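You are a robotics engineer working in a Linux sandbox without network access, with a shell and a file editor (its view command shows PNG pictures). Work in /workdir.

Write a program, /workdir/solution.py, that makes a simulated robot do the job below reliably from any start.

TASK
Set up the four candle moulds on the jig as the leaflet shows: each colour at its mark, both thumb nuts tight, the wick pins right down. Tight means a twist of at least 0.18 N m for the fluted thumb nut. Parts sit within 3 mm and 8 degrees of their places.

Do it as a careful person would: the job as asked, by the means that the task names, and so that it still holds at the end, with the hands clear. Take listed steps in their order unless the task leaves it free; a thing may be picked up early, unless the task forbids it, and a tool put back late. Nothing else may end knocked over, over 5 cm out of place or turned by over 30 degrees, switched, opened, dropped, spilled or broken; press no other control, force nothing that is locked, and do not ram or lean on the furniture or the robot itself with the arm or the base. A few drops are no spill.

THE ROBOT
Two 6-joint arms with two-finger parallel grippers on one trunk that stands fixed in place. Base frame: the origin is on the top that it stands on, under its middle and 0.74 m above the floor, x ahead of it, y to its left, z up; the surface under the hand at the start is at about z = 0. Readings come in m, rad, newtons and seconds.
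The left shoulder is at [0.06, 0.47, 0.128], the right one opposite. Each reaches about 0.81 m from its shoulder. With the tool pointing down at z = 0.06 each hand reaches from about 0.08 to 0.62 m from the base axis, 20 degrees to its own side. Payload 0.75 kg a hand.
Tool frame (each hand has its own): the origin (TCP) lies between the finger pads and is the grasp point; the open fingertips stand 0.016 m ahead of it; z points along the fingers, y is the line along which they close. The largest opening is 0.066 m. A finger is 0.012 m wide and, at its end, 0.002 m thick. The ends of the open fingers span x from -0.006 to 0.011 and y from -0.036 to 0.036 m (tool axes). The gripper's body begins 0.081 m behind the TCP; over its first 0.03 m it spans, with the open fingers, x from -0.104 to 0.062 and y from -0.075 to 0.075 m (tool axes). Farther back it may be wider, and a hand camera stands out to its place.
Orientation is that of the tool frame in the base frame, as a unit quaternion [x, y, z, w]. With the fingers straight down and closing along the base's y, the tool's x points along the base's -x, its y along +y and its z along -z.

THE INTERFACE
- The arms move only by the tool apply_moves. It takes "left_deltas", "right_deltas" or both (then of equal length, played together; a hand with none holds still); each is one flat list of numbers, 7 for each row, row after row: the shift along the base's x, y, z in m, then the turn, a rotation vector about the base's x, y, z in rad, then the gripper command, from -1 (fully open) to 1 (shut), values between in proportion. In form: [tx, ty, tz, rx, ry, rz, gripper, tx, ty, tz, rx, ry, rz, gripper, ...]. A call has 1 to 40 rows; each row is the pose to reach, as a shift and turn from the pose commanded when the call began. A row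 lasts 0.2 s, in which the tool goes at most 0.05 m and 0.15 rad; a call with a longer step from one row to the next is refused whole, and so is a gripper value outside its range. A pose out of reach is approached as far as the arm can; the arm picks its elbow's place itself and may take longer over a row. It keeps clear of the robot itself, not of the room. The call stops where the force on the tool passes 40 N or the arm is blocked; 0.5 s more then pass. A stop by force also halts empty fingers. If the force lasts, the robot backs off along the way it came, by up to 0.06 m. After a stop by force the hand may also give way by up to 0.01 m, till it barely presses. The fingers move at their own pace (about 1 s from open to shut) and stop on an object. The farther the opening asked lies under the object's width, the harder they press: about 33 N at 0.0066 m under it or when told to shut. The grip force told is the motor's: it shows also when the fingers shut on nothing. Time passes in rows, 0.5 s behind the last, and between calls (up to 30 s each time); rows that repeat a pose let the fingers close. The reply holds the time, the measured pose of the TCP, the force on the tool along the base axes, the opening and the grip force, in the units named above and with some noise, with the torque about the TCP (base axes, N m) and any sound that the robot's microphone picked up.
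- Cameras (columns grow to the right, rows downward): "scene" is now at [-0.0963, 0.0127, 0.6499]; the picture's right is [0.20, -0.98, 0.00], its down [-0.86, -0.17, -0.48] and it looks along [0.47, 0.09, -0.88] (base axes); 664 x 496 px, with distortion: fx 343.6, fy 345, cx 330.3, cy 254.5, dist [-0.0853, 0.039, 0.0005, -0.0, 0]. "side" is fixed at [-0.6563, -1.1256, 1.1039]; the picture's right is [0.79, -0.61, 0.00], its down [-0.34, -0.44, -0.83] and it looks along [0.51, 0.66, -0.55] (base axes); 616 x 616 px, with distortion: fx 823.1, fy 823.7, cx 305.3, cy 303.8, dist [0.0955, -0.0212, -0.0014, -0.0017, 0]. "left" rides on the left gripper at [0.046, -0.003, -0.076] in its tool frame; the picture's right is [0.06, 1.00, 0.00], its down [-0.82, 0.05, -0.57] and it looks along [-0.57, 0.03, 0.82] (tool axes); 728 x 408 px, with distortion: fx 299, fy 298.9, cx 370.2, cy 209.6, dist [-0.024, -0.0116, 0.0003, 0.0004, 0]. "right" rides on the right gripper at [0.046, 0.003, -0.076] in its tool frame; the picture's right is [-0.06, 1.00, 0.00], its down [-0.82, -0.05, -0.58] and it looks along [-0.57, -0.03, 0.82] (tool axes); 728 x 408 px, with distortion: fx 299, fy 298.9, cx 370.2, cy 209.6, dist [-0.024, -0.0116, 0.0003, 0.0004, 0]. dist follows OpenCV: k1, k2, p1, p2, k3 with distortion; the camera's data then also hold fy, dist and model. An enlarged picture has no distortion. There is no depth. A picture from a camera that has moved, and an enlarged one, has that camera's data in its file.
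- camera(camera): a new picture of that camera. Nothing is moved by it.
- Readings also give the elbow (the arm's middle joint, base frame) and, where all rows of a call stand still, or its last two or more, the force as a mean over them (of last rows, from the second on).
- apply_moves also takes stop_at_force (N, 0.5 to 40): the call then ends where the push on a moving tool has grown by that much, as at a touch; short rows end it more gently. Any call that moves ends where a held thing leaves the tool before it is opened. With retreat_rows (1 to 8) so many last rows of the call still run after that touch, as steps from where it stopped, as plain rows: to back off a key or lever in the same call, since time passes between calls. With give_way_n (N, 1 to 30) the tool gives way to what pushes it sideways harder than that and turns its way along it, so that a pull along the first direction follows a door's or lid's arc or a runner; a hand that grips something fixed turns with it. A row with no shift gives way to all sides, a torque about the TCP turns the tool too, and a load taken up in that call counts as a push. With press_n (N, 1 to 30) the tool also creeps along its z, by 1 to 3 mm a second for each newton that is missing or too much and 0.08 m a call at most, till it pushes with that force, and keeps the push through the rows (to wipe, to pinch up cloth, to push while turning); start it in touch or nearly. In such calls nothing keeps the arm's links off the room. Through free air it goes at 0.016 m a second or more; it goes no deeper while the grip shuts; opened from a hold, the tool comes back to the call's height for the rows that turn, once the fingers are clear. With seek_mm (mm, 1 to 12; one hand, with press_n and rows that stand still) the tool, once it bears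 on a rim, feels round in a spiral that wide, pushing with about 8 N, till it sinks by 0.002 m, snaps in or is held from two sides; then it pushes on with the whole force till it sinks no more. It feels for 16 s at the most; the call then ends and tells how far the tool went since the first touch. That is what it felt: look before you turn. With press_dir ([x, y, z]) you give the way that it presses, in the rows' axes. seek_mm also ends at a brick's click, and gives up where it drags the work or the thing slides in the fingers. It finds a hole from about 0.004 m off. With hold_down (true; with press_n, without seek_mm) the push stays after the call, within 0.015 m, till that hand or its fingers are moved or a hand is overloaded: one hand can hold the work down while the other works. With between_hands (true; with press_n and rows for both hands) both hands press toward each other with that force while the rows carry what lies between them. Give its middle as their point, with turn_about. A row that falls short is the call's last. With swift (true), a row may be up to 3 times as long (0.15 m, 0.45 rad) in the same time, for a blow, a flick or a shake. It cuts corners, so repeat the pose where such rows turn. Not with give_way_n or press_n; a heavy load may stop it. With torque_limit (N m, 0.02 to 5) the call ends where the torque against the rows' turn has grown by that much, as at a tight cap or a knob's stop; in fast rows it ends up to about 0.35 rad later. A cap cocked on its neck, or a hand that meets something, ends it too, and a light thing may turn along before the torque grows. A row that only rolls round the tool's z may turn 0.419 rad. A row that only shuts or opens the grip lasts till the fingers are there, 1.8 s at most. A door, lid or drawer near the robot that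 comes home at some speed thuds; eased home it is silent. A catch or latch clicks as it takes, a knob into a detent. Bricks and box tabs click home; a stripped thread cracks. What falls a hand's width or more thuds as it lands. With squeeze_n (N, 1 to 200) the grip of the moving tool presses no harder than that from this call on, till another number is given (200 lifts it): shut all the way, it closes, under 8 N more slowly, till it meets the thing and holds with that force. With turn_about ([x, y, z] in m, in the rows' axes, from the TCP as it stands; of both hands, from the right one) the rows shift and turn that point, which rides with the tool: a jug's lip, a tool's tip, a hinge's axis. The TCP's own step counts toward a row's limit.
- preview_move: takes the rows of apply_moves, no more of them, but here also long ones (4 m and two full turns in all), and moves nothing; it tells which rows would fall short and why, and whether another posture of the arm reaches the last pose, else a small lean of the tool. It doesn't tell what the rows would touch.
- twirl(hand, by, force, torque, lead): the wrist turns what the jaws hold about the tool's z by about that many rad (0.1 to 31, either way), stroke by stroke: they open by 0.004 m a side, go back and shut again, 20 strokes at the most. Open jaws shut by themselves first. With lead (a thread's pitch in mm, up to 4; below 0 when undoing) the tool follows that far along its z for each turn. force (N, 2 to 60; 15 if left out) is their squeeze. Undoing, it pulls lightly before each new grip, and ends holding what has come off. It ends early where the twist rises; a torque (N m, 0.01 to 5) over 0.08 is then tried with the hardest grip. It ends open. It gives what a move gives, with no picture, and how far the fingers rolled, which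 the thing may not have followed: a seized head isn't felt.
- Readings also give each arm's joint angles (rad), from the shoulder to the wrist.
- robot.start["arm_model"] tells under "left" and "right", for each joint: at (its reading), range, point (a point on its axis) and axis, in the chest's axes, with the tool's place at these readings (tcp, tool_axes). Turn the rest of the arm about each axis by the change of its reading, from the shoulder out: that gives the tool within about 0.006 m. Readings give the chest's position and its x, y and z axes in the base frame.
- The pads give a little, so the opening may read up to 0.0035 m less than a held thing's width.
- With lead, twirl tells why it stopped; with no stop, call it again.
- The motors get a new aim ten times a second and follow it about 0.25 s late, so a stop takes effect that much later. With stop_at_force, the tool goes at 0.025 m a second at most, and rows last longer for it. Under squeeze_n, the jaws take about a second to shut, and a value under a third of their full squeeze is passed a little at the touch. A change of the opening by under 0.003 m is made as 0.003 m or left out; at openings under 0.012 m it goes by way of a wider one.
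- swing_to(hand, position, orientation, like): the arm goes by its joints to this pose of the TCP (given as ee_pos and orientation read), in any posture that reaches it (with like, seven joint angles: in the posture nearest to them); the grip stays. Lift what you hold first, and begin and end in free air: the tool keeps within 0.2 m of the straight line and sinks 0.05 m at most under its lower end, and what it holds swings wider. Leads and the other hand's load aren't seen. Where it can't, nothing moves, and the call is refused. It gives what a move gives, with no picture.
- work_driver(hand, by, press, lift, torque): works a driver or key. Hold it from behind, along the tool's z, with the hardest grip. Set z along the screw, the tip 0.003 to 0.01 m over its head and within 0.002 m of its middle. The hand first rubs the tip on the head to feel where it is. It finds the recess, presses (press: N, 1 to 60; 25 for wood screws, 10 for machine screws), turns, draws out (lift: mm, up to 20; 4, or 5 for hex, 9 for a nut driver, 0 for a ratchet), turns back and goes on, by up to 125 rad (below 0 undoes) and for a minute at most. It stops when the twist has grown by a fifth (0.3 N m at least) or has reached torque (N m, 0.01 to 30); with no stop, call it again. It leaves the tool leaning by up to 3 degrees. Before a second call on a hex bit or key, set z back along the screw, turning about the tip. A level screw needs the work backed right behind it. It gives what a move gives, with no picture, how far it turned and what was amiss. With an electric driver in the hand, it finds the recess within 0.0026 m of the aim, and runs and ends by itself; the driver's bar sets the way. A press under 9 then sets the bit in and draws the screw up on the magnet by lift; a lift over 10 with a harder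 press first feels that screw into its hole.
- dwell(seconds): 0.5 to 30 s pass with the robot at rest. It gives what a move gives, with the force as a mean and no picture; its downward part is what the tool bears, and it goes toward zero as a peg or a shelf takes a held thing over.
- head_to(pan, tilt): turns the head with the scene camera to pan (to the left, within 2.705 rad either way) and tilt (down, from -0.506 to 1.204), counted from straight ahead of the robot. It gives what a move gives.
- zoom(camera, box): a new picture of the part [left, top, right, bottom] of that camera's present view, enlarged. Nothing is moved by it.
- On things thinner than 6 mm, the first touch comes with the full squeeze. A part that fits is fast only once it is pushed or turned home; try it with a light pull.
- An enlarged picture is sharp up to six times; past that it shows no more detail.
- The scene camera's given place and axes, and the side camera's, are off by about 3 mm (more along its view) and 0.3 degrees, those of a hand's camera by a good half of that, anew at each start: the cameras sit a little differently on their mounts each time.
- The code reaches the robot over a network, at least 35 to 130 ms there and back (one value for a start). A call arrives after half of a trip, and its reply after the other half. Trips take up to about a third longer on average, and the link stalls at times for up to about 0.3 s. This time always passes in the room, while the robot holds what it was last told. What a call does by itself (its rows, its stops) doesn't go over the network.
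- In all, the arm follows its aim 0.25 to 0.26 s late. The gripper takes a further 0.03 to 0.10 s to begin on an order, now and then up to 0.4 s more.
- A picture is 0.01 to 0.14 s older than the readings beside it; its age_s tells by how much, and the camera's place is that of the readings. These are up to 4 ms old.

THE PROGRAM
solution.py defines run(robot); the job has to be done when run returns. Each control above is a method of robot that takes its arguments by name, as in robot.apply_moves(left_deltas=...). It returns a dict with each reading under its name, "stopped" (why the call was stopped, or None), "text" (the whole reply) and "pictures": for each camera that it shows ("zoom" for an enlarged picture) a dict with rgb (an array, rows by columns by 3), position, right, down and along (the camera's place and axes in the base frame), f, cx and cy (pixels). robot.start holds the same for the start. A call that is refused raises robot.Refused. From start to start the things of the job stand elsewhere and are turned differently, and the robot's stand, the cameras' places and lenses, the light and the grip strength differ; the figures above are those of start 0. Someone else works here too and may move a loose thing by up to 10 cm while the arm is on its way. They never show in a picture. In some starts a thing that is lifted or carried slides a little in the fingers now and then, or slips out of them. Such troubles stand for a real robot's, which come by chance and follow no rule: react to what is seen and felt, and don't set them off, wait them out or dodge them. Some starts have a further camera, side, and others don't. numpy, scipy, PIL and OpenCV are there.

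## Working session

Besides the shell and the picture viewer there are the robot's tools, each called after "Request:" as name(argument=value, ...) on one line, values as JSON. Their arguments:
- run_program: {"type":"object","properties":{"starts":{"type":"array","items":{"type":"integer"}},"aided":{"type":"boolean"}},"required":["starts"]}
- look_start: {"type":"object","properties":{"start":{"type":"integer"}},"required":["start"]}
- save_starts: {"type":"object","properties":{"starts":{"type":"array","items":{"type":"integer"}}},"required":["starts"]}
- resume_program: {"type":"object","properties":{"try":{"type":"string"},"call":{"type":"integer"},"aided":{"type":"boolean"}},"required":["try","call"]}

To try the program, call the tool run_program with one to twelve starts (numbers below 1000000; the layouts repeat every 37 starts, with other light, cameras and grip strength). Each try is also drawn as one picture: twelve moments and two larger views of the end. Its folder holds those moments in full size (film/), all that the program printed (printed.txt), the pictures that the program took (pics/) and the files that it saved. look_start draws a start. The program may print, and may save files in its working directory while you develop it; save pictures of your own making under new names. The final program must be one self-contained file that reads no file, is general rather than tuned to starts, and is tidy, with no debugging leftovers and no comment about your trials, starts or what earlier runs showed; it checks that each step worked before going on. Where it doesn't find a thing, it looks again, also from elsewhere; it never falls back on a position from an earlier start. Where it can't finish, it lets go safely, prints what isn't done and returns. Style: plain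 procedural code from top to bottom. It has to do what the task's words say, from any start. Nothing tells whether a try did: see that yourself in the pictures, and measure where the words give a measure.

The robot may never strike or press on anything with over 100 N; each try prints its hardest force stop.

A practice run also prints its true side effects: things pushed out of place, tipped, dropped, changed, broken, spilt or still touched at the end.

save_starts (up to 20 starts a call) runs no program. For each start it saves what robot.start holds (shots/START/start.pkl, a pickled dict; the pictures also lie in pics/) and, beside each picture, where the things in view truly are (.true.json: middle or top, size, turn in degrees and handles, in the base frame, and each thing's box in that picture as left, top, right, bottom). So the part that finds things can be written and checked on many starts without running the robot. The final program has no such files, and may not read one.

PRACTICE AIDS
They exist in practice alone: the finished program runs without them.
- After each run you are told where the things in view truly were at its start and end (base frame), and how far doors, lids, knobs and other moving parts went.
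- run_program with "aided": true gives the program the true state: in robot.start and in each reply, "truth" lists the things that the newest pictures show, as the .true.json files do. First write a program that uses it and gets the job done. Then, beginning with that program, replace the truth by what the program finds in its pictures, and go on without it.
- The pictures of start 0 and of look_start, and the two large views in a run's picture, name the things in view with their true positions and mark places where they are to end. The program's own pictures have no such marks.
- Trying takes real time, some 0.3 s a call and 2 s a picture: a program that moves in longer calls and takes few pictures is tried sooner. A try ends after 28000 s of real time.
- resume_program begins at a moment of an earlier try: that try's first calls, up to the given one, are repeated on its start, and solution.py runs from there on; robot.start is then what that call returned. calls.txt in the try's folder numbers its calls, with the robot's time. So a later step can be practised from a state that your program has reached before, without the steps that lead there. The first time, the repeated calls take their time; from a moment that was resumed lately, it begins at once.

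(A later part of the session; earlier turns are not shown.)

```bash
cd /workdir; cat src/d_fit.py src/e_arm.py
```

```text
# ---------------------------------------------------------------- pictures and model fitting

def make_view(picture, pose=None):
    """A picture with its lens and its camera's pose, which is the one read unless another is given."""
    u, _, vt = np.linalg.svd(np.c_[picture["right"], picture["down"], picture["along"]])
    read = make_pose(picture["position"], u @ vt)
    return {"rgb": np.asarray(picture["rgb"], np.float32), "read": read, "pose": read if pose is None else pose,
            "f": np.array([picture["f"], picture.get("fy", picture["f"])]),
            "centre": np.array([picture["cx"], picture["cy"]]),
            "dist": np.array(picture.get("dist", np.zeros(5)), float), "cache": {}}


def project(view, points):
    """Pixels of points of the base frame; those behind the camera land far outside the picture."""
    local = carry(inverse(view["pose"]), points)
    xy = local[..., :2] / np.maximum(local[..., 2:], 1e-4)
    x, y = xy[..., 0], xy[..., 1]
    r2 = np.minimum(x * x + y * y, 3.0)
    k1, k2, p1, p2 = view["dist"][:4]
    s = 1 + k1 * r2 + k2 * r2 * r2
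    bent = np.stack([x * s + 2 * p1 * x * y + p2 * (r2 + 2 * x * x), y * s + p1 * (r2 + 2 * y * y) + 2 * p2 * x * y], -1)
    return bent * view["f"] + view["centre"]


def onto_level(view, pixels, z):
    """Where the rays through these pixels meet the level z."""
    K = np.array([[view["f"][0], 0, view["centre"][0]], [0, view["f"][1], view["centre"][1]], [0, 0, 1]])
    xy = cv2.undistortPoints(np.array(pixels, float).reshape(-1, 1, 2), K, view["dist"])[:, 0]
    rays = np.c_[xy, np.ones(len(xy))] @ view["pose"][:3, :3].T
    eye = view["pose"][:3, 3]
    return eye + rays * (z - eye[2]) / np.minimum(rays[:, 2:], -1e-3)


def in_frame(view, pixels, margin=3):
    size = np.array(view["rgb"].shape[1::-1])
    return ((pixels > margin) & (pixels < size - 1 - margin)).all(-1)


def span_inside(planes, points, rays):
    """The stretch of each ray (0 at its point, 1 at the eye) that lies inside a convex body."""
    rate = rays @ planes[:, :3].T
    t = (planes[:, 3] - points @ planes[:, :3].T) / np.where(np.abs(rate) < 1e-12, 1e-12, rate)
    return np.where(rate < -1e-12, t, -9).max(1), np.where(rate >= -1e-12, t, 9).min(1)


def unhidden(eye, points, bodies):
    """Which points the eye sees past the bodies, each a (model, pose)."""
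    seen = np.ones(len(points), bool)
    for model, pose in bodies:
        back = inverse(pose)
        for planes, hole in model["solids"]:
            index = np.flatnonzero(seen)
            local = carry(back, points[index])
            rays = carry(back, eye) - local
            first, last = span_inside(planes, local, rays)
            first, last = np.maximum(first, 0), np.minimum(last, 1)
            blocked = last > first
            if hole is not None and blocked.any():
                into, out = span_inside(hole, local, rays)
                blocked &= (into > first) | (out < last)
            seen[index[blocked]] = False
    return seen


def outline(model, pose, eye):
    """Points and tangents of a model's edges in the base frame, with its cylinders' outlines as the eye sees them."""
    points, tangents = [model["points"]], [model["tangents"]]
    local = carry(inverse(pose), eye)
    for x, y, r, z0, z1 in model["barrels"]:
        toward = np.arctan2(local[1] - y, local[0] - x)
        spread = np.arccos(min(1, r / max(1e-6, np.hypot(local[0] - x, local[1] - y))))
        count = max(2, int((z1 - z0) / (2.17 * MM)))
        z = z0 + (z1 - z0) * (np.arange(count) + 0.75) / (count + 0.5)
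        for a in (toward - spread, toward + spread):
            points.append(np.c_[np.full(count, x + r * np.cos(a)), np.full(count, y + r * np.sin(a)), z])
            tangents.append(np.tile([0, 0, 1.0], (count, 1)))
    return carry(pose, np.vstack(points)), np.vstack(tangents) @ pose[:3, :3].T


def edges_in_view(view, bodies, others=()):
    """The visible edge points of the bodies: in space, in pixels, their normals in the picture, and their indices."""
    eye = view["pose"][:3, 3]
    parts = [outline(model, pose, eye) for model, pose in bodies]
    points, tangents = np.vstack([p[0] for p in parts]), np.vstack([p[1] for p in parts])
    index = np.flatnonzero(in_frame(view, project(view, points)))
    index = index[unhidden(eye, points[index], list(bodies) + list(others))]
    points = points[index]
    pixels = project(view, points)
    along = project(view, points + 1e-4 * tangents[index]) - pixels
    along /= length(along)[:, None] + 1e-12
    return points, pixels, np.c_[-along[:, 1], along[:, 0]], index


def smoothed(view, sigma):
    if sigma not in view["cache"]:
        view["cache"][sigma] = cv2.GaussianBlur(40 * np.log(view["rgb"] + 40), (0, 0), sigma)
    return view["cache"][sigma]


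def sample(image, pixels):
    return cv2.remap(image, pixels.astype(np.float32), None, cv2.INTER_LINEAR, borderMode=cv2.BORDER_REPLICATE)


def edge_peaks(view, pixels, normals, reach):
    """Across each edge point, the places (px) and the strengths of the colour steps within reach."""
    offsets = np.arange(-np.ceil(reach) - 2, np.ceil(reach) + 2.5)
    across = pixels[:, None] + offsets[None, :, None] * normals[:, None]
    along = np.c_[normals[:, 1], -normals[:, 0]][:, None]
    profile = sum(sample(smoothed(view, 0.8), across + k * along) for k in (-2, -1, 0, 1, 2)) / 5
    step = length(profile[:, 2:] - profile[:, :-2]) / 2
    a, b, c = step[:, :-2], step[:, 1:-1], step[:, 2:]
    peak = (b >= a) & (b > c)
    place = offsets[2:-2] + np.where(peak, 0.5 * (a - c) / np.minimum(a - 2 * b + c, -1e-6), 0)
    return place, np.where(peak, b * b / (b * b + 1.2 ** 2), 0)


def pixel_rates(view, points, normals, pivot):
    """How far each edge point moves along its normal (px) for each shift of its body and turn about the pivot."""
    here = project(view, points)
    rate = np.stack([((project(view, points + 1e-5 * e) - here) * normals).sum(1) for e in np.eye(3)], 1) / 1e-5
    return np.c_[rate, np.cross(points - pivot, rate)]


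def fit_edges(views, bodies, spread, others=(), pivot=None, reaches=(8, 4, 2), expected=None):
    """Moves the bodies as one until their edges lie on the pictures' edges.

    spread gives how far they may be off (shift, then turn about the pivot) from where they are, or from where the
    motion expected puts them. Returns the motion, the share of edge points that found an edge, and the covariance.
    """
    pivot = bodies[0][1][:3, 3] if pivot is None else pivot
    prior = np.diag(1 / np.square(spread)) if np.ndim(spread) == 1 else np.linalg.inv(spread)
    anchor = make_pose(pivot) if expected is None else expected @ make_pose(pivot)
    motion, share, weight = np.eye(4), 0.0, prior
    for reach in reaches:
        moved = [(model, motion @ pose) for model, pose in bodies]
        found = [edges_in_view(view, moved, others) for view in views]
        found = [(view,) + f for view, f in zip(views, found) if len(f[0]) > 3]
        if not found:
            return motion, 0.0, np.linalg.inv(prior)
        centre = carry(motion, pivot)
        J = np.vstack([pixel_rates(view, points, normals, centre) for view, points, _, normals, _ in found])
        peaks = [edge_peaks(view, pixels, normals, reach) for view, _, pixels, normals, _ in found]
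        place, strength = np.vstack([p[0] for p in peaks]), np.vstack([p[1] for p in peaks])
        off, x = gap(motion @ make_pose(pivot), anchor), np.zeros(6)
        for width in np.geomspace(reach / 2, max(0.6, reach / 5), 6):
            fit = strength * np.exp(-0.5 * np.square((place - (J @ x)[:, None]) / width))
            w = fit.sum(1) / (fit.sum(1) + 0.25) / max(1.0, width) ** 2 / 4
            aim = (fit * place).sum(1) / (fit.sum(1) + 1e-9)
            weight = J.T @ (J * w[:, None]) + prior
            x = np.linalg.solve(weight, J.T @ (w * aim) - prior @ off)
        share = np.mean(((np.abs(place - (J @ x)[:, None]) < 1.2) * strength).max(1) > 0.25)
        motion = nudged(motion, x, centre)
    return motion, share, np.linalg.inv(weight)


def edge_energy(view, sigma):
    """For each pixel, its colour gradient as a doubled-angle vector that saturates at clear edges."""
    if ("energy", sigma) not in view["cache"]:
        image = smoothed(view, sigma)
        gx, gy = cv2.Sobel(image, -1, 1, 0, scale=sigma / 8), cv2.Sobel(image, -1, 0, 1, scale=sigma / 8)
        xx, yy, xy = (gx * gx).sum(2), (gy * gy).sum(2), (gx * gy).sum(2)
        view["cache"]["energy", sigma] = np.dstack([xx - yy, 2 * xy]) / (xx + yy + 2.5 ** 2)[..., None]
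    return view["cache"]["energy", sigma]


def best_shift(view, pixels, normals, reach, sigma):
    """The shift in the picture (px, up to reach) that lays these edge points best on edges, and how well."""
    energy = np.pad(edge_energy(view, sigma), ((reach, reach), (reach, reach), (0, 0)))
    doubled = np.c_[normals[:, 0] ** 2 - normals[:, 1] ** 2, 2 * normals[:, 0] * normals[:, 1]].astype(np.float32)
    stride, size = max(1, int(sigma)), 2 * reach + 1
    score = np.zeros(energy[:size:stride, :size:stride, 0].shape, np.float32)
    for (u, v), d in zip(np.rint(pixels).astype(int), doubled):
        score += np.maximum(energy[v:v + size:stride, u:u + size:stride] @ d, 0)
    row, column = np.unravel_index(score.argmax(), score.shape)
    return np.array([column, row]) * stride - reach, score.max() / max(len(pixels), 20)


# ---------------------------------------------------------------- the arms

HANDS = ("left", "right")
SHOULDER = {"left": np.array([0.06, 0.47, 0.128]), "right": np.array([0.06, -0.47, 0.128])}
SIGNS = {"left": np.array([-1, 1, 1, -1, 1, -1]), "right": np.ones(6)}
UPPER_ARM, FOREARM, WRIST_TO_TCP, BEND = 0.30594, 0.300, 0.1997, 0.1974
LOWEST = np.array([-2.6, -1.7, 0.62, -2.6, 0.3, -2.98])
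HIGHEST = np.array([2.6, 1.15, 2.9, 2.6, 2.15, 2.98])
SAG_AND_FRICTION = np.array([[0, 3.0], [-22.8, 17.6], [-5.6, 8.5], [0, 3.5], [0, 4.6], [0, 3.0]]) * 1e-3
SCATTER = np.array([2, 2.8, 4, 2, 3.3, 2.5]) * 1e-3
FULL_OPEN = 66 * MM
LOCAL_DOUBT = np.r_[[1.2 * MM] * 3, [0.25 * DEG] * 3]
ERROR_DOUBT = np.r_[[0.03] * 6, [5 * MM] * 3, [0.015] * 3, [0.7 * MM] * 3, [0.003] * 3, 0.05, 0.05, 0.1, 0.1, LOCAL_DOUBT]

cell = {}
arms = {}


class Trouble(Exception):
    """A step has gone wrong and has to be begun again."""


def attitude(heading, tilt=0.0, cant=0.0):
    """Fingers down, the hand camera looking toward the heading, the fingertips swung that way by the tilt and aside by the cant."""
    return rot_z(heading) @ rot_of([cant, 0, 0]) @ rot_y(-tilt) @ np.diag([-1.0, 1, -1])


def forward(hand, q):
    """The tool's pose at these joint angles, and its Jacobian."""
    waist = rot_z(q[0])
    forearm = waist @ rot_y(q[1] + q[2])
    rolled = forearm @ rot_z(q[3])
    R = rolled @ rot_y(q[4]) @ rot_z(q[5])
    elbow = SHOULDER[hand] + waist @ rot_y(q[1] + BEND)[:, 2] * UPPER_ARM
    wrist = elbow + forearm[:, 2] * FOREARM
    p = wrist + R[:, 2] * WRIST_TO_TCP
    axes = np.array([[0, 0, 1.0], waist[:, 1], waist[:, 1], forearm[:, 2], rolled[:, 1], R[:, 2]])
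    hinges = np.array([SHOULDER[hand], SHOULDER[hand], elbow, wrist, wrist, wrist])
    return make_pose(p, R), np.vstack([np.cross(axes, p - hinges).T, axes.T])


def backward(hand, T, roll=0.0):
    """The joint angles for a pose, with the wrist's roll nearest to the one given; out of reach the arm is straight."""
    w = T[:3, 3] - T[:3, 2] * WRIST_TO_TCP - SHOULDER[hand]
    waist = np.arctan2(w[1], w[0])
    bend = np.arccos(np.clip((w @ w - UPPER_ARM ** 2 - FOREARM ** 2) / (2 * UPPER_ARM * FOREARM), -1, 1))
    raised = np.arctan2(length(w[:2]), w[2]) - np.arctan2(FOREARM * np.sin(bend), UPPER_ARM + FOREARM * np.cos(bend))
    M = (rot_z(waist) @ rot_y(raised + bend)).T @ T[:3, :3]
    return np.array([waist, raised - BEND, bend + BEND, np.arctan2(M[1, 2], M[0, 2]), np.arccos(np.clip(M[2, 2], -1, 1)),
                     roll + wrap(np.arctan2(M[2, 1], -M[2, 0]) - roll)])


def margin_of(q):
    return min((q - LOWEST).min(), (HIGHEST - q).min())


def about(offset):
    """Takes a shift and turn about one point to the same motion about a point that lies offset from it."""
    M = np.eye(6)
    M[:3, 3:] = np.cross(offset, np.eye(3))
    return M


def error_basis(hand, q):
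    """How the true tool pose follows from joint offsets, the arm's mount, the tool's mount, sag and a local rest."""
    T, J = forward(hand, q)
    out = length((T[:3, 3] - 0.15 * T[:3, 2] - SHOULDER[hand])[:2])
    sag = np.c_[J[:, 1] * (out - 0.45), J[:, 2] * (np.sin(q[1] + q[2]) - 1), J[:, 3] * J[2, 3], J[:, 4] * J[2, 4]]
    return np.hstack([J, about(T[:3, 3] - SHOULDER[hand]), np.kron(np.eye(2), T[:3, :3]), sag, np.eye(6)])


def tool_pose(hand, q=None):
    """Where the tool truly is at these joint readings, as far as the pictures have told."""
    q, error = arms[hand]["q"] if q is None else q, arms[hand]["error"]
    return nudged(forward(hand, q + error[:6])[0], error_basis(hand, q)[:, 6:] @ error[6:])


def joints_for(hand, T, roll=0.0):
    """The joint readings at which the tool truly has this pose."""
    error = arms[hand]["error"]
    q = backward(hand, T, roll)
    for _ in range(2):
        q = backward(hand, nudged(T, -error_basis(hand, q)[:, 6:] @ error[6:]), roll) - error[:6]
    return q


def take_readings(reply):
    for hand, arm in arms.items():
        q = np.array(reply[hand + "_joint angles"])[[0, 1, 3, 4, 5, 6]] * SIGNS[hand]
        T, J = forward(hand, q)
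        read = make_pose(reply[hand + "_ee_pos"], Rotation.from_quat(reply[hand + "_orientation"]).as_matrix())
        weighed = J.T / np.square([0.1 * MM] * 3 + [0.0007] * 3)
        arm["q"] = q + np.linalg.solve(weighed @ J + np.eye(6) / 0.0006 ** 2, weighed @ gap(read, T))
        arm["width"], arm["squeeze"] = reply[hand + "_width"], reply[hand + "_grip_force"]
    return reply


def set_up_arms(start):
    for hand in HANDS:
        arms[hand] = {"error": np.zeros(len(ERROR_DOUBT)), "doubt": np.diag(ERROR_DOUBT ** 2), "opening": FULL_OPEN,
                      "lag": np.zeros((6, 2)), "lag doubt": np.array([np.diag([0.7, 0.4]) * s * s for s in SCATTER]),
                      "holds": None, "in step": False, "knows jig": False}
    take_readings(start)
    for hand, arm in arms.items():
        arm["command"], arm["looked at"] = arm["q"].copy(), arm["q"].copy()
        arm["eye"] = inverse(forward(hand, arm["q"])[0]) @ make_view(start["pictures"][hand])["read"]


def lag_at(hand, q):
    """For each joint, how far its command must be ahead for the weight, and for friction either way."""
    out = UPPER_ARM * np.sin(q[1] + BEND) + FOREARM * np.sin(q[1] + q[2])
    return SAG_AND_FRICTION + arms[hand]["lag"] + np.outer(np.eye(6)[1], [-0.056, 0.038]) * (out - 0.45)


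def lose_command(hand):
    """After a call that ends where it likes, the command is taken to lie where the arm has come to rest."""
    arms[hand]["command"], arms[hand]["in step"] = arms[hand]["q"].copy(), False


def regain_command(hand):
    """In free air, an absolute move to about where the tool is makes its commanded pose known again."""
    arm = arms[hand]
    command = np.clip(arm["q"] + lag_at(hand, arm["q"]) @ [1, 0], LOWEST, HIGHEST)
    T, like = forward(hand, command)[0], np.insert(arm["q"] * SIGNS[hand], 2, 0)
    try:
        take_readings(cell["robot"].swing_to(hand=hand, position=T[:3, 3].tolist(), like=like.tolist(),
                                             orientation=Rotation.from_matrix(T[:3, :3]).as_quat().tolist()))
        arm["command"], arm["in step"] = command, True
    except cell["robot"].Refused:
        pass


def send(hand, commands, **options):
    """Plays joint commands, in as many rows and calls as they need."""
    arm, rows, last = arms[hand], [], arms[hand]["command"]
    for command in commands:
        step = gap(forward(hand, command)[0], forward(hand, last)[0])
        count = max(length(step[:3]) / 0.044, length(step[3:]) / 0.13, np.abs(command - last).max() / 0.13)
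        rows += list(np.linspace(last, command, int(count) + 2)[1:])
        last = command
    grip = float(np.clip(1 - 2 * arm["opening"] / FULL_OPEN, -1, 1))
    while rows:
        count = 40 if np.abs(np.array(rows[:40]) - arm["command"]).sum(1).max() < 2.8 else 16
        part, rows = rows[:count], rows[count:]
        start = forward(hand, arm["command"])[0]
        deltas = [float(v) for q in part for v in np.r_[gap(forward(hand, q)[0], start), grip]]
        reply = take_readings(cell["robot"].apply_moves(**{hand + "_deltas": deltas}, **options))
        arm["command"] = part[-1]
        if reply["stopped"]:
            lose_command(hand)
            raise Trouble(f"the {hand} arm was stopped: {reply['stopped']}")


def drive(hand, path, free=True):
    """Leads the joints through these readings; each command is ahead by what weight and friction hold back.

    Moves through free air teach how much that is.
    """
    arm, commands = arms[hand], []
    last, way, run = arm["q"], np.zeros(6), np.zeros(6)
    for q in path:
        moves = np.abs(q - last) > np.where(way * (q - last) > 0, 0, 0.001)
        turned = moves & (np.sign(q - last) != way)
        run = np.where(turned, 0, run) + moves * np.abs(q - last)
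        way, last = np.where(moves, np.sign(q - last), way), np.where(moves, q, last)
        commands.append(last + (lag_at(hand, last) * np.c_[np.ones(6), way]).sum(1))
    send(hand, commands)
    if free and arm["in step"]:
        for j in np.flatnonzero(run > 0.006):
            H, P = np.array([1, way[j]]), arm["lag doubt"][j] + np.diag([0.02, 0.004]) * SCATTER[j] ** 2
            gain = P @ H / (H @ P @ H + SCATTER[j] ** 2)
            arm["lag"][j] += gain * np.clip(last[j] - arm["q"][j], -3 * SCATTER[j], 3 * SCATTER[j])
            arm["lag doubt"][j] = P - np.outer(gain, H @ P)


def relax(hand):
    """Takes the push off the tool where it stands."""
    drive(hand, [arms[hand]["q"]], free=False)


def set_fingers(hand, opening, **options):
    relax(hand)
    arms[hand]["opening"] = float(np.clip(opening, 0, FULL_OPEN))
    send(hand, [arms[hand]["command"]], **options)


def glide(hand, goal, step=0.02, free=True):
    """Moves the tool along a straight line, by about step metres a row."""
    start, path = tool_pose(hand), [arms[hand]["q"]]
    way = gap(goal, start)
    for s in np.linspace(0, 1, int(max(length(way[:3]) / step, length(way[3:]) / 0.12)) + 2)[1:]:
        path.append(joints_for(hand, nudged(start, s * way), path[-1][5]))
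    if margin_of(path[-1]) < -0.06:
        raise Trouble(f"the {hand} arm does not reach that far")
    drive(hand, path[1:], free=free)


def eased(hand, T, roll=0.0):
    """The joints for a pose in passing; where the arm does not reach it, the tool leans outward until it does."""
    out = T[:3, 3] - SHOULDER[hand]
    axis = np.array([out[1], -out[0], 0]) / length(out[:2])
    for lean in np.arange(0, 60, 2) * DEG:
        q = joints_for(hand, nudged(T, np.r_[0, 0, 0, lean * axis]), roll)
        if q[2] > LOWEST[2] and q[4] < HIGHEST[4]:
            break
    return q


def along_line(hand, start, end, roll):
    """The joints along a straight way on which the tool does not turn."""
    way = end[:3, 3] - start[:3, 3]
    return [eased(hand, shifted(start, s * way), roll) for s in np.linspace(0, 1, int(length(way) / 0.03) + 2)]


def raised(T, height):
    return shifted(T, [0, 0, max(height - T[2, 3], 0)])


def roomy(T):
    """The pose moved away from tall things until the hand can turn freely."""
    tall = np.vstack([cell.get("big things", np.zeros((0, 3))), [[0.02, 0, 1], [0, 0.02, 1], [0, -0.02, 1]]])
    tall = tall[tall[:, 2] > 0.2, :2]
    for _ in range(3):
        away = T[:2, 3] - tall[length(T[:2, 3] - tall).argmin()]
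        T = shifted(T, np.r_[away * max(0.145 / length(away) - 1, 0), 0])
    return T


def way_out(hand, T, roll, height):
    """The joints along the way from a pose straight up to a height, and on to where the hand can turn."""
    top = raised(T, height)
    return along_line(hand, T, top, roll) + along_line(hand, top, roomy(top), roll)[1:]


def travel(hand, goal, height):
    """Takes the tool up to a height, across, and down to the goal."""
    up = way_out(hand, tool_pose(hand), arms[hand]["q"][5], height)
    if not arms[hand]["in step"]:
        drive(hand, up[1:])
        regain_command(hand)
        up = up[-1:] * 2
    down = way_out(hand, goal, joints_for(hand, goal)[5], height)[::-1]
    across = np.linspace(up[-1], down[0], int(np.abs(down[0] - up[-1]).max() / 0.1) + 2)[1:-1]
    drive(hand, up[1:] + [eased(hand, roomy(raised(tool_pose(hand, q), height)), q[5]) for q in across] + down)


def park(hand):
    """Takes the hand out to its own side, clear of the work and of the head camera's view."""
    goal = make_pose(SHOULDER[hand] + [0.21, 0, 0.172], attitude(0))
    if length(tool_pose(hand)[:3, 3] - goal[:3, 3]) > 0.04:
        travel(hand, goal, 0.2)
```

```bash
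cd /workdir; cat src/f_hand.py src/g_find.py src/h_survey.py
```

```text
# ---------------------------------------------------------------- the hands and their cameras

TIP = 16 * MM


def add_hull(model, points):
    planes = np.unique(np.round(ConvexHull(np.array(points) * MM).equations, 6), axis=0)
    model["solids"].append((planes * [1, 1, 1, -1], None))
    model["corners"] += [np.array(p) * MM for p in points if p[2] < 0]


@functools.cache
def hand_model(opening):
    """The gripper in the tool frame (opening in mm): its bulk, and the edges of the fingers that its camera sees."""
    model, half = dict(new_model(), corners=[]), opening / 2
    for s in (-1, 1):
        add_line(model, (8.2, s * (half + 2.6), 15.9), (15.6, s * (half + 17.3), -20))
        add_line(model, (8.2, s * (half + 0.1), 15.9), (-1.5, s * (half + 0.1), 15.9))
        add_line(model, (-1.5, s * (half + 0.1), 15.9), (-19, s * (half + 4.8), -35))
        add_hull(model, [(x, s * (half + y), z) for xs, ys, z in (
            ((-4, 9), (-0.4, 3), 16.5), ((-14, 17), (2, 19), -20), ((-27, 28), (4, 28), -54), ((-25, 25), (2, 28), -81))
            for x in xs for y in ys])
    for xs, ys, zs in (((-27, 23), (-76, 76), (-112, -80)), ((20, 60), (-11, 11), (-98, -79)),
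                       ((-112, -58), (-23, 23), (-145, -92)), ((-60, 30), (-30, 30), (-230, -108))):
        add_hull(model, [(x, y, z) for x in xs for y in ys for z in zs])
    return model


def hand_body(hand, pose=None):
    return hand_model(round(arms[hand]["width"] / MM)), tool_pose(hand) if pose is None else pose


def snap(hand):
    """A picture of the hand's camera, placed by what is known of the arm."""
    view = make_view(cell["robot"].camera(camera=hand)["pictures"][hand])
    view["pose"] = tool_pose(hand) @ arms[hand]["eye"]
    return view


def find_fingers(hand, views):
    """Finds how the camera sits on the hand, from where it sees the open fingers."""
    fingers, eye = dict(hand_model(66), solids=[]), arms[hand]["eye"]
    brightest = np.max([view["rgb"].max(2) for view in views], 0)
    view = dict(views[0], pose=eye, cache={}, rgb=np.repeat(np.clip(brightest, 30, 160)[..., None], 3, 2))
    motion, share, _ = fit_edges([view], [(fingers, np.eye(4))], [2 * MM] * 3 + [0.003] * 3, pivot=eye[:3, 3],
                                 reaches=(24, 16, 8, 4, 2))
    if share > 0.6:
        arms[hand]["eye"] = inverse(motion) @ eye
    return share > 0.6


def arm_doubt(hand):
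    """The covariance of the tool's pose; what was learnt locally fades as the arm moves on."""
    arm = arms[hand]
    keep = np.exp(-length((arm["q"] - arm["looked at"]) * [1, 1, 1, 0.5, 0.5, 0.3]) / 0.4 - 0.02)
    scale = np.r_[np.ones(len(ERROR_DOUBT) - 6), [keep] * 6]
    arm["doubt"] = arm["doubt"] * np.outer(scale, scale) + np.diag(ERROR_DOUBT ** 2 * (1 - scale ** 2))
    arm["error"], arm["looked at"] = arm["error"] * scale, arm["q"].copy()
    B = error_basis(hand, arm["q"])
    return B @ arm["doubt"] @ B.T


def learn_pose(hand, motion, prior, cov):
    """Takes in a fit that had to move the room by this motion: in truth the tool is off by its inverse."""
    arm, B = arms[hand], error_basis(hand, arms[hand]["q"])
    before = tool_pose(hand)
    gain = arm["doubt"] @ B.T @ np.linalg.inv(prior)
    step = gain @ gap(inverse(motion) @ before, before)
    arm["error"] = arm["error"] + step
    arm["doubt"] = arm["doubt"] - gain @ (prior - cov) @ gain.T
    arm["error"][-6:] += gap(nudged(before, B @ step), tool_pose(hand))


def turned_onto(view, bodies, others, reach, rolls):
    """The motion about the camera that lays the bodies' edges best on the picture's, by search."""
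    eye, axes, best = view["pose"][:3, 3], view["pose"][:3, :3], (-1, np.eye(4))
    for roll in rolls:
        motion = nudged(np.eye(4), np.r_[0, 0, 0, roll * axes[:, 2]], eye)
        _, pixels, normals, _ = edges_in_view(view, [(model, motion @ pose) for model, pose in bodies], others)
        if len(pixels) > 20:
            shift, score = best_shift(view, pixels, normals, reach, 2.0)
            a, b = (axes @ np.r_[(pixels.mean(0) + s - view["centre"]) / view["f"], 1] for s in (0, shift))
            if score > best[0]:
                best = score, nudged(motion, np.r_[0, 0, 0, np.cross(a / length(a), b / length(b))], eye)
    return best[1]


def take_bearings(hand, view, bodies, others):
    """Corrects what is known of the arm from things of known place in its picture; tells how well they fitted."""
    prior, tool = arm_doubt(hand), tool_pose(hand)
    view["pose"] = tool @ arms[hand]["eye"]
    others = others + [hand_body(hand)]
    rough = np.sqrt(np.trace(prior[3:, 3:])) > 1.5 * DEG
    best = (0, None, None)
    for reach in (44,) if rough else (0, 20):
        guess = turned_onto(view, bodies, others, reach, np.arange(-6, 7, 2) * DEG * rough if rough else [0]) if reach else np.eye(4)
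        motion, share, cov = fit_edges([view], [(model, guess @ pose) for model, pose in bodies], prior, others, tool[:3, 3],
                                       (16, 12, 8, 6, 4, 2, 2) if rough else (8, 6, 4, 2, 2), inverse(guess))
        best = max(best, (share, motion @ guess, cov), key=lambda fit: fit[0])
        if share > 0.6:
            break
    if best[0] > 0.45:
        learn_pose(hand, best[1], prior, best[2])
        view["pose"] = tool_pose(hand) @ arms[hand]["eye"]
    return best[0]


# ---------------------------------------------------------------- finding things in a picture

JIG = jig_model()
HUE = {"bar": "steel", "nut": "brass", "pin": "black"}
SPAN = {"seal": 54 * MM, "tube": 48 * MM, "cap": 48 * MM, "bar": 26 * MM, "nut": 30 * MM, "pin": 18 * MM, "jig": 90 * MM}


def ramp(x, zero, one):
    return np.clip((x - zero) / (one - zero), 0, 1)


def wood_of(view):
    """The table's colour in a picture (logarithms), which all other colours are measured from."""
    c = np.log(view["rgb"][::4, ::4].reshape(-1, 3) + 12)
    red, blue = c[:, 0] - c[:, 1], c[:, 2] - c[:, 1]
    wooden = (red > 0) & (red < 0.3) & (blue < -0.13) & (blue > -0.6) & (c[:, 1] > 4.6)
    return np.median(c[wooden], 0) if wooden.sum() > 100 else np.log([222, 200, 156])


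def likeness(view, hue):
    """For each pixel, how well it has one of the kit's colours (0 to 1)."""
    if "tint" not in view["cache"]:
        c = np.log(cv2.GaussianBlur(view["rgb"], (0, 0), 0.8) + 12) - np.float32(view.setdefault("wood", wood_of(view)))
        view["cache"]["tint"] = c[..., 0] - c[..., 1], c[..., 2] - c[..., 1], c.mean(2)
    red, blue, light = view["cache"]["tint"]
    if hue == "pink":
        return ramp(blue, 0.05, 0.15) * ramp(red, -0.01, 0.05) * ramp(blue - 1.2 * red, 0.3, 0.18) * ramp(light, -1.5, -1.1)
    if hue == "purple":
        return ramp(blue - 1.2 * red, 0.1, 0.22) * ramp(red, -0.01, 0.05) * ramp(light, -1.5, -1.1)
    if hue == "teal":
        return ramp(red, -0.11, -0.18) * ramp(blue, -0.08, 0.02)
    if hue == "deep teal":
        return ramp(red, -0.25, -0.45) * ramp(blue, -0.15, 0.0)
    if hue == "yellow":
        return ramp(-blue - 2 * red, 0.03, 0.15) * ramp(blue, -0.03, -0.1)
    if hue == "brass":
        return ramp(blue, -0.3, -0.5) * ramp(red, 0.1, 0.2)
    if hue == "steel":
        return ramp(blue, 0.04, 0.14) * ramp(np.abs(red + 0.05), 0.14, 0.08) * ramp(light, -1.4, -1.1)
    if hue == "black":
        return ramp(light, -0.6, -0.9) * ramp(blue, -0.25, -0.1) * ramp(np.abs(red), 0.3, 0.2)
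    return ramp(np.abs(red - 0.02), 0.16, 0.1) * ramp(blue, 0.17, 0.12) * ramp(blue, -0.4, -0.3)


def level_map(view, image, centre, radius, z, cell_size):
    """An image laid on the level z around a centre, and the place of each of its cells."""
    steps = np.arange(-radius, radius + cell_size / 2, cell_size)
    grid = np.stack(np.meshgrid(centre[0] + steps, centre[1] + steps, [z], indexing="ij"), -1)[:, :, 0]
    pixels = project(view, grid)
    return sample(image, pixels) * in_frame(view, pixels, 0), grid


def likely_places(view, hue, span, centre, radius, z, count, others):
    """The middles of the best patches of a colour and of a size, leaving out those that the other bodies make."""
    flat, grid = level_map(view, likeness(view, hue), centre, radius + span, z, 3 * MM)
    eye = view["pose"][:3, 3]
    behind = eye + (grid[flat > 0.1] - eye) * (eye[2] + 2 * MM) / (eye[2] - z)
    flat[flat > 0.1] *= unhidden(eye, behind, others)
    size = span / (3 * MM)
    contrast = cv2.GaussianBlur(flat, (0, 0), 0.4 * size) - 0.8 * cv2.GaussianBlur(flat, (0, 0), 0.9 * size)
    peaks = (contrast >= cv2.dilate(contrast, np.ones((int(size / 2) | 1,) * 2))) & (contrast > 0.03)
    peaks &= length(grid[..., :2] - centre[:2]) < radius
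    return grid[peaks][np.argsort(-contrast[peaks])[:count]]


def patch_of(view, point, radius, grain=MM):
    """The part of a picture around a point, resampled so that a pixel there is about one grain."""
    scale = carry(inverse(view["pose"]), point)[2] / view["f"][0] / grain
    half = int(radius / grain)
    offset = half - scale * project(view, point)
    source = view["rgb"] if scale > 0.6 else cv2.blur(view["rgb"], (int(1 / scale + 0.5),) * 2)
    rgb = cv2.warpAffine(source, np.c_[np.eye(2) * scale, offset], (2 * half + 1,) * 2, borderMode=cv2.BORDER_REPLICATE)
    return dict(view, rgb=rgb, f=view["f"] * scale, centre=view["centre"] * scale + offset, cache={},
                wood=view.setdefault("wood", wood_of(view)))


def covered(view, bodies, stride=2):
    """Which pixels of a picture the bodies cover."""
    height, width = view["rgb"].shape[:2]
    pixels = np.stack(np.meshgrid(np.arange(0, width, stride), np.arange(0, height, stride)), -1)
    hidden = ~unhidden(view["pose"][:3, 3], onto_level(view, pixels, -2 * MM), bodies).reshape(pixels.shape[:2])
    return cv2.warpAffine(hidden.astype(np.float32), np.eye(2, 3) * stride, (width, height), borderMode=cv2.BORDER_REPLICATE)


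def colour_stencil(view, model, pose, free=1.0):
    """Weights that are positive on a body's image and negative on a seam around it."""
    inside = covered(view, [(model, pose)])
    seam = (cv2.dilate(inside, np.ones((11, 11))) - cv2.dilate(inside, np.ones((3, 3)))) * free
    return inside * free / max((inside * free).sum(), 0.4 * inside.sum(), 1) - 0.6 * seam / max(seam.sum(), 1)


def slid_onto(patch, hue, model, pose, z, reach):
    """The body shifted over the level z to where its colour and its edges match best, and how well they do."""
    _, pixels, normals, _ = edges_in_view(patch, [(model, pose)])
    stencil = np.zeros(patch["rgb"].shape, np.float32)
    stencil[..., 0] = colour_stencil(patch, model, pose)
    doubled = np.c_[normals[:, 0] ** 2 - normals[:, 1] ** 2, 2 * normals[:, 0] * normals[:, 1]]
    np.add.at(stencil[..., 1:], tuple(np.rint(pixels[:, ::-1]).astype(int).T), 1.5 * doubled / max(len(pixels), 20))
    image = np.dstack([likeness(patch, hue), edge_energy(patch, 1.3)]).astype(np.float32)
    score = cv2.matchTemplate(image, stencil[reach:-reach, reach:-reach], cv2.TM_CCORR)
    shift = np.array(np.unravel_index(score.argmax(), score.shape))[::-1] - reach
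    middle = np.array(patch["rgb"].shape[:2]) // 2
    a, b = onto_level(patch, [middle, middle + shift], z)
    return score.max(), shifted(pose, b - a)


def middle_of(model, pose):
    return carry(pose, (model["points"].min(0) + model["points"].max(0)) / 2)


def radius_of(model):
    return length(np.ptp(model["points"], axis=0)) / 2


def colour_match(view, hue, model, pose, others):
    """How well a body's image has its colour and its surroundings have not, where other bodies do not hide them."""
    middle, radius = middle_of(model, pose), radius_of(model)
    patch, eye = patch_of(view, middle, radius + 10 * MM, max(MM, radius / 60)), view["pose"][:3, 3]
    nearer = [(m, p) for m, p in others if length(p[:3, 3] - eye) < length(pose[:3, 3] - eye) and m is not JIG]
    return float((likeness(patch, hue) * colour_stencil(patch, model, pose, 1 - covered(patch, nearer, 3))).sum())


def spot(view, kind, hue, model, stances, centre, radius, others=(), loose=(1.5 * MM, 0.5 * DEG), count=6):
    """The places within a radius where a thing may be, in one of the stances, as (score, pose), best first.

    loose tells how far its height and its lean may differ from the stance's.
    """
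    z = np.mean([middle_of(model, stance)[2] for stance in stances])
    grain = max(MM, radius_of(model) / 70)
    guesses, found = [], []
    for place in [np.r_[centre[:2], z], *likely_places(view, hue, SPAN[kind], centre, radius, z, count, others)]:
        reach = int((8 * MM + 0.35 * radius_of(model)) / grain)
        patch = patch_of(view, place, radius_of(model) + (reach + 5) * grain, grain)
        starts = [shifted(stance, (place - middle_of(model, stance)) * [1, 1, 0]) for stance in stances]
        guesses.append(max((slid_onto(patch, hue, model, pose, z, reach) for pose in starts), key=lambda guess: guess[0]))
    for rough, pose in sorted(guesses, key=lambda guess: -guess[0]):
        middle = middle_of(model, pose)
        if rough > 0.35 and len(found) < 5 and all(length(middle_of(model, other) - middle) > 4 * MM for _, other in found):
            coarse = 2.5 * grain * view["f"][0] / length(middle - view["pose"][:3, 3])
            motion, share, _ = fit_edges([view], [(model, pose)], [4 * MM, 4 * MM, loose[0], loose[1], loose[1], 8 * DEG], others,
                                         middle, (max(4, 1.5 * coarse), max(3, coarse), 3, 2, 2))
            found.append((share * max(colour_match(view, hue, model, motion @ pose, others), 0) ** 0.5, motion @ pose))
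    return sorted(found, key=lambda fit: -fit[0])


def period_of(part):
    """The least turn about its axis that leaves a part the same; nothing for a round one."""
    sides = {"bar": 2, "nut": 12, "pin": 0}.get(part["kind"], SIDES.get(part["colour"]))
    return 2 * np.pi / sides if sides else 0.0


def turned_stances(stance, period, step):
    return [make_pose([0, 0, 0], rot_z(yaw)) @ stance for yaw in np.linspace(0, period, max(1, round(period / step)), False)]


def upright_stances(part, z=0.0):
    return turned_stances(make_pose([0, 0, z]), period_of(part), (9 if part["kind"] == "bar" else 15) * DEG)


def lying_stances(part):
    """A tube on its side."""
    return turned_stances(make_pose([0, 0, (BORE[part["colour"]] + 3.3) * MM], rot_y(90 * DEG)), np.pi, 12 * DEG)


def new_part(kind, colour=None):
    return {"kind": kind, "colour": colour, "name": f"{colour} {kind}" if colour else kind, "model": part_model(kind, colour),
            "hue": "deep teal" if colour == "teal" and kind != "tube" else HUE.get(kind, colour), "pose": None, "seat": None, "stopovers": 0}


def spot_part(view, part, stances, centre, radius, others=(), **options):
    return spot(view, part["kind"], part["hue"], part["model"], stances, centre, radius, others, **options)


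def big_things(view, beyond):
    """Points on the leaflet, the box, the tins and the walls: the feet of all that is large and not table."""
    strange = (1 - likeness(view, "wood")) * (1 - likeness(view, "black"))
    flat, grid = level_map(view, strange, np.array([beyond + 0.1, 0.1]), 0.9, 0.0, 4 * MM)
    mask = cv2.morphologyEx((flat > 0.5).astype(np.uint8), cv2.MORPH_CLOSE, np.ones((3, 3)))
    mask = cv2.morphologyEx(mask, cv2.MORPH_OPEN, np.ones((3, 25)))
    mask = cv2.morphologyEx(mask, cv2.MORPH_CLOSE, np.ones((15, 3)))
    mask = cv2.morphologyEx(mask, cv2.MORPH_OPEN, np.ones((17, 25))) * (grid[..., 0] > beyond)
    feet = grid[(np.cumsum(mask, 0) == 1) & (mask > 0)][::2]
    return np.vstack([feet + [0.15 * z, 0, z] for z in np.arange(0.0, 0.26, 0.015)])


# ---------------------------------------------------------------- the survey of the table

SURE, LIKELY = 0.55, 0.42
TABLE_REACH = 0.72

parts = []
places = []


def rack_model():
    model = new_model()
    add_prism(model, 4, (12, 85), 0, RACK_TOP)
    return model


RACK = rack_model()


def head_view(picture):
    view = make_view(picture)
    view["pose"] = view["read"] @ cell.get("head error", np.eye(4))
    return view


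def panorama():
    """The head camera's whole view in three times the detail, put together from nine enlarged pictures."""
    plain = cell["plain"] = head_view(cell["robot"].camera(camera="scene")["pictures"]["scene"])
    height, width = plain["rgb"].shape[:2]
    f, size = 3 * plain["f"][0], (3 * width, 3 * height)
    total, weight = np.zeros(size[::-1] + (3,), np.float32), np.full(size[::-1], 1e-6, np.float32)
    for left in np.linspace(0, 0.64 * width, 3):
        for top in np.linspace(0, 0.64 * height, 3):
            box = [int(left), int(top), int(left + 0.36 * width), int(top + 0.36 * height)]
            tile = head_view(cell["robot"].zoom(camera="scene", box=box)["pictures"]["zoom"])
            scale = f / tile["f"][0]
            warp = np.c_[np.eye(2) * scale, 3 * plain["centre"] - scale * tile["centre"]]
            rows, columns = (np.minimum(np.arange(n), np.arange(n)[::-1]) for n in tile["rgb"].shape[:2])
            fade = cv2.warpAffine(np.minimum.outer(rows, columns).astype(np.float32), warp, size)
            total += cv2.warpAffine(tile["rgb"], warp, size, borderMode=cv2.BORDER_REPLICATE) * fade[..., None]
            weight += fade
    return dict(plain, rgb=total / weight[..., None], f=np.array([f, f]), centre=3 * plain["centre"], dist=np.zeros(5), cache={})


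def close_up(point, radius):
    """An enlarged picture from the head camera of what lies around a point."""
    plain = cell["plain"]
    size = np.array(plain["rgb"].shape[1::-1])
    half = size * np.clip(radius * plain["f"][0] / length(point - plain["pose"][:3, 3]) / size[1], 1 / 12, 0.49)
    middle = np.clip(project(plain, point), half, size - half)
    box = np.r_[middle - half, middle + half].astype(int).tolist()
    return head_view(cell["robot"].zoom(camera="scene", box=box)["pictures"]["zoom"])


def find_jig(view):
    """Finds the jig, and from its standing level on the table how far the head camera is off."""
    stances = [make_pose([0, 0, 0], rot_z(yaw)) for yaw in np.arange(-24, 25, 6) * DEG]
    found = spot(view, "jig", "steel", JIG, stances, np.array([0.28, 0.0]), 0.4, loose=(4 * MM, 0.4 * DEG), count=8)
    if not found or found[0][0] < SURE:
        return False
    seen, along = found[0][1], view["pose"][:3, 2]
    cell["jig"] = make_pose(seen[:3, 3] - along * seen[2, 3] / along[2], rot_z(yaw_of(seen)))
    view["pose"] = cell["plain"]["pose"] = cell["jig"] @ inverse(seen) @ view["pose"]
    cell["head error"] = inverse(view["read"]) @ view["pose"]
    cell["big things"] = big_things(view, cell["jig"][0, 3] + 0.12)
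    return True


def list_the_work():
    """The parts, and their places in the order of the leaflet."""
    for kind in SEAT_Z:
        spots = [(None, y) for y in STUD_Y] if kind in ("bar", "nut") else STATION_Y.items()
        for colour, y in spots:
            part = new_part(kind, None if kind == "pin" else colour)
            name = f"{colour} {kind}" if colour else f"{'left' if y > 0 else 'right'} {kind}"
            pose = cell["jig"] @ make_pose([0, y * MM, SEAT_Z[kind] * MM], rot_z(90 * DEG))
            parts.append(part)
            places.append({"kind": kind, "colour": part["colour"], "name": name, "y": y, "pose": pose, "part": None})


def body_of(part):
    return part["model"], part["pose"]


def fixed_bodies():
    """The jig and what is seated on it."""
    return [(JIG, cell["jig"])] + [body_of(part) for part in parts if part["seat"]]


def loose_parts():
    held = [arm["holds"] for arm in arms.values()]
    return [part for part in parts if not part["seat"] and not any(part is other for other in held)]


def loose_bodies(but=None):
    """The rack and the parts that are known to lie about."""
    rack = [(RACK, cell["rack"])] if "rack" in cell else []
    return rack + [body_of(part) for part in loose_parts() if part["pose"] is not None and part is not but]


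def near(bodies, point, radius):
    return [(model, pose) for model, pose in bodies if length((middle_of(model, pose) - point)[:2]) < radius + radius_of(model)]


def is_taken(part, pose):
    """Whether another part is already known to be there."""
    middle = middle_of(part["model"], pose)
    return any(length(middle_of(*body_of(other)) - middle) < 0.35 * (SPAN[part["kind"]] + SPAN[other["kind"]])
               for other in parts if other is not part and other["pose"] is not None and not other["seat"])


def levelled(part, pose, stance):
    """A pose that was fitted, put back on the stance's height and lean."""
    turned = make_pose([0, 0, 0], rot_z(yaw_of(pose @ inverse(stance)))) @ stance
    return shifted(turned, (middle_of(part["model"], pose) - middle_of(part["model"], turned)) * [1, 1, 0])


def sightings(view, part, centre, radius, others, odd):
    """Where a part may be in a picture, as (score, pose); odd says whether it may also have fallen over."""
    others = near(others, centre, radius + 0.1)
    if part["kind"] == "pin":
        return spot_part(view, part, upright_stances(part, PIN_FOOT * MM), centre, radius, others, loose=(1.5 * MM, 2 * DEG), count=10)
    kinds = [upright_stances(part)] + ([lying_stances(part)] if odd and part["kind"] == "tube" else [])
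    return [(score, levelled(part, pose, stances[0])) for stances in kinds
            for score, pose in spot_part(view, part, stances, centre, radius, others, count=6 if part["colour"] else 10)]


def recognise(view, wanted, centre, radius, others=()):
    """Gives each wanted part the place that matches it best: first the plain cases, then those half hidden or fallen."""
    for part in wanted:
        part["pose"] = None
    for least, odd in ((SURE, False), (LIKELY, True)):
        missing, bodies = [part for part in wanted if part["pose"] is None], list(others) + fixed_bodies() + loose_bodies()
        found = {part["name"]: part for part in missing}
        found = {name: sightings(view, part, centre, radius, bodies, odd) for name, part in found.items()}
        for score, pose, part in sorted([(*fit, part) for part in missing for fit in found[part["name"]]], key=lambda fit: -fit[0]):
            if score > least and part["pose"] is None and not is_taken(part, pose):
                part["pose"] = pose


def find_rack():
    """The rack is under the row of pins."""
    feet = np.array([part["pose"][:2, 3] for part in parts if part["kind"] == "pin" and part["pose"] is not None])
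    if len(feet) > 1 and "rack" not in cell:
        along = np.linalg.svd(feet - feet.mean(0))[2][0]
        cell["rack"] = make_pose([*feet.mean(0), 0], rot_z(np.arctan2(along[0], -along[1])))


def survey():
    """With both hands out of the way, finds all loose parts from the head camera."""
    for hand in HANDS:
        park(hand)
    view = panorama()
    if "jig" not in cell:
        if not find_jig(view):
            return False
        list_the_work()
    recognise(view, loose_parts(), cell["jig"][:3, 3], TABLE_REACH)
    find_rack()
    return True
```

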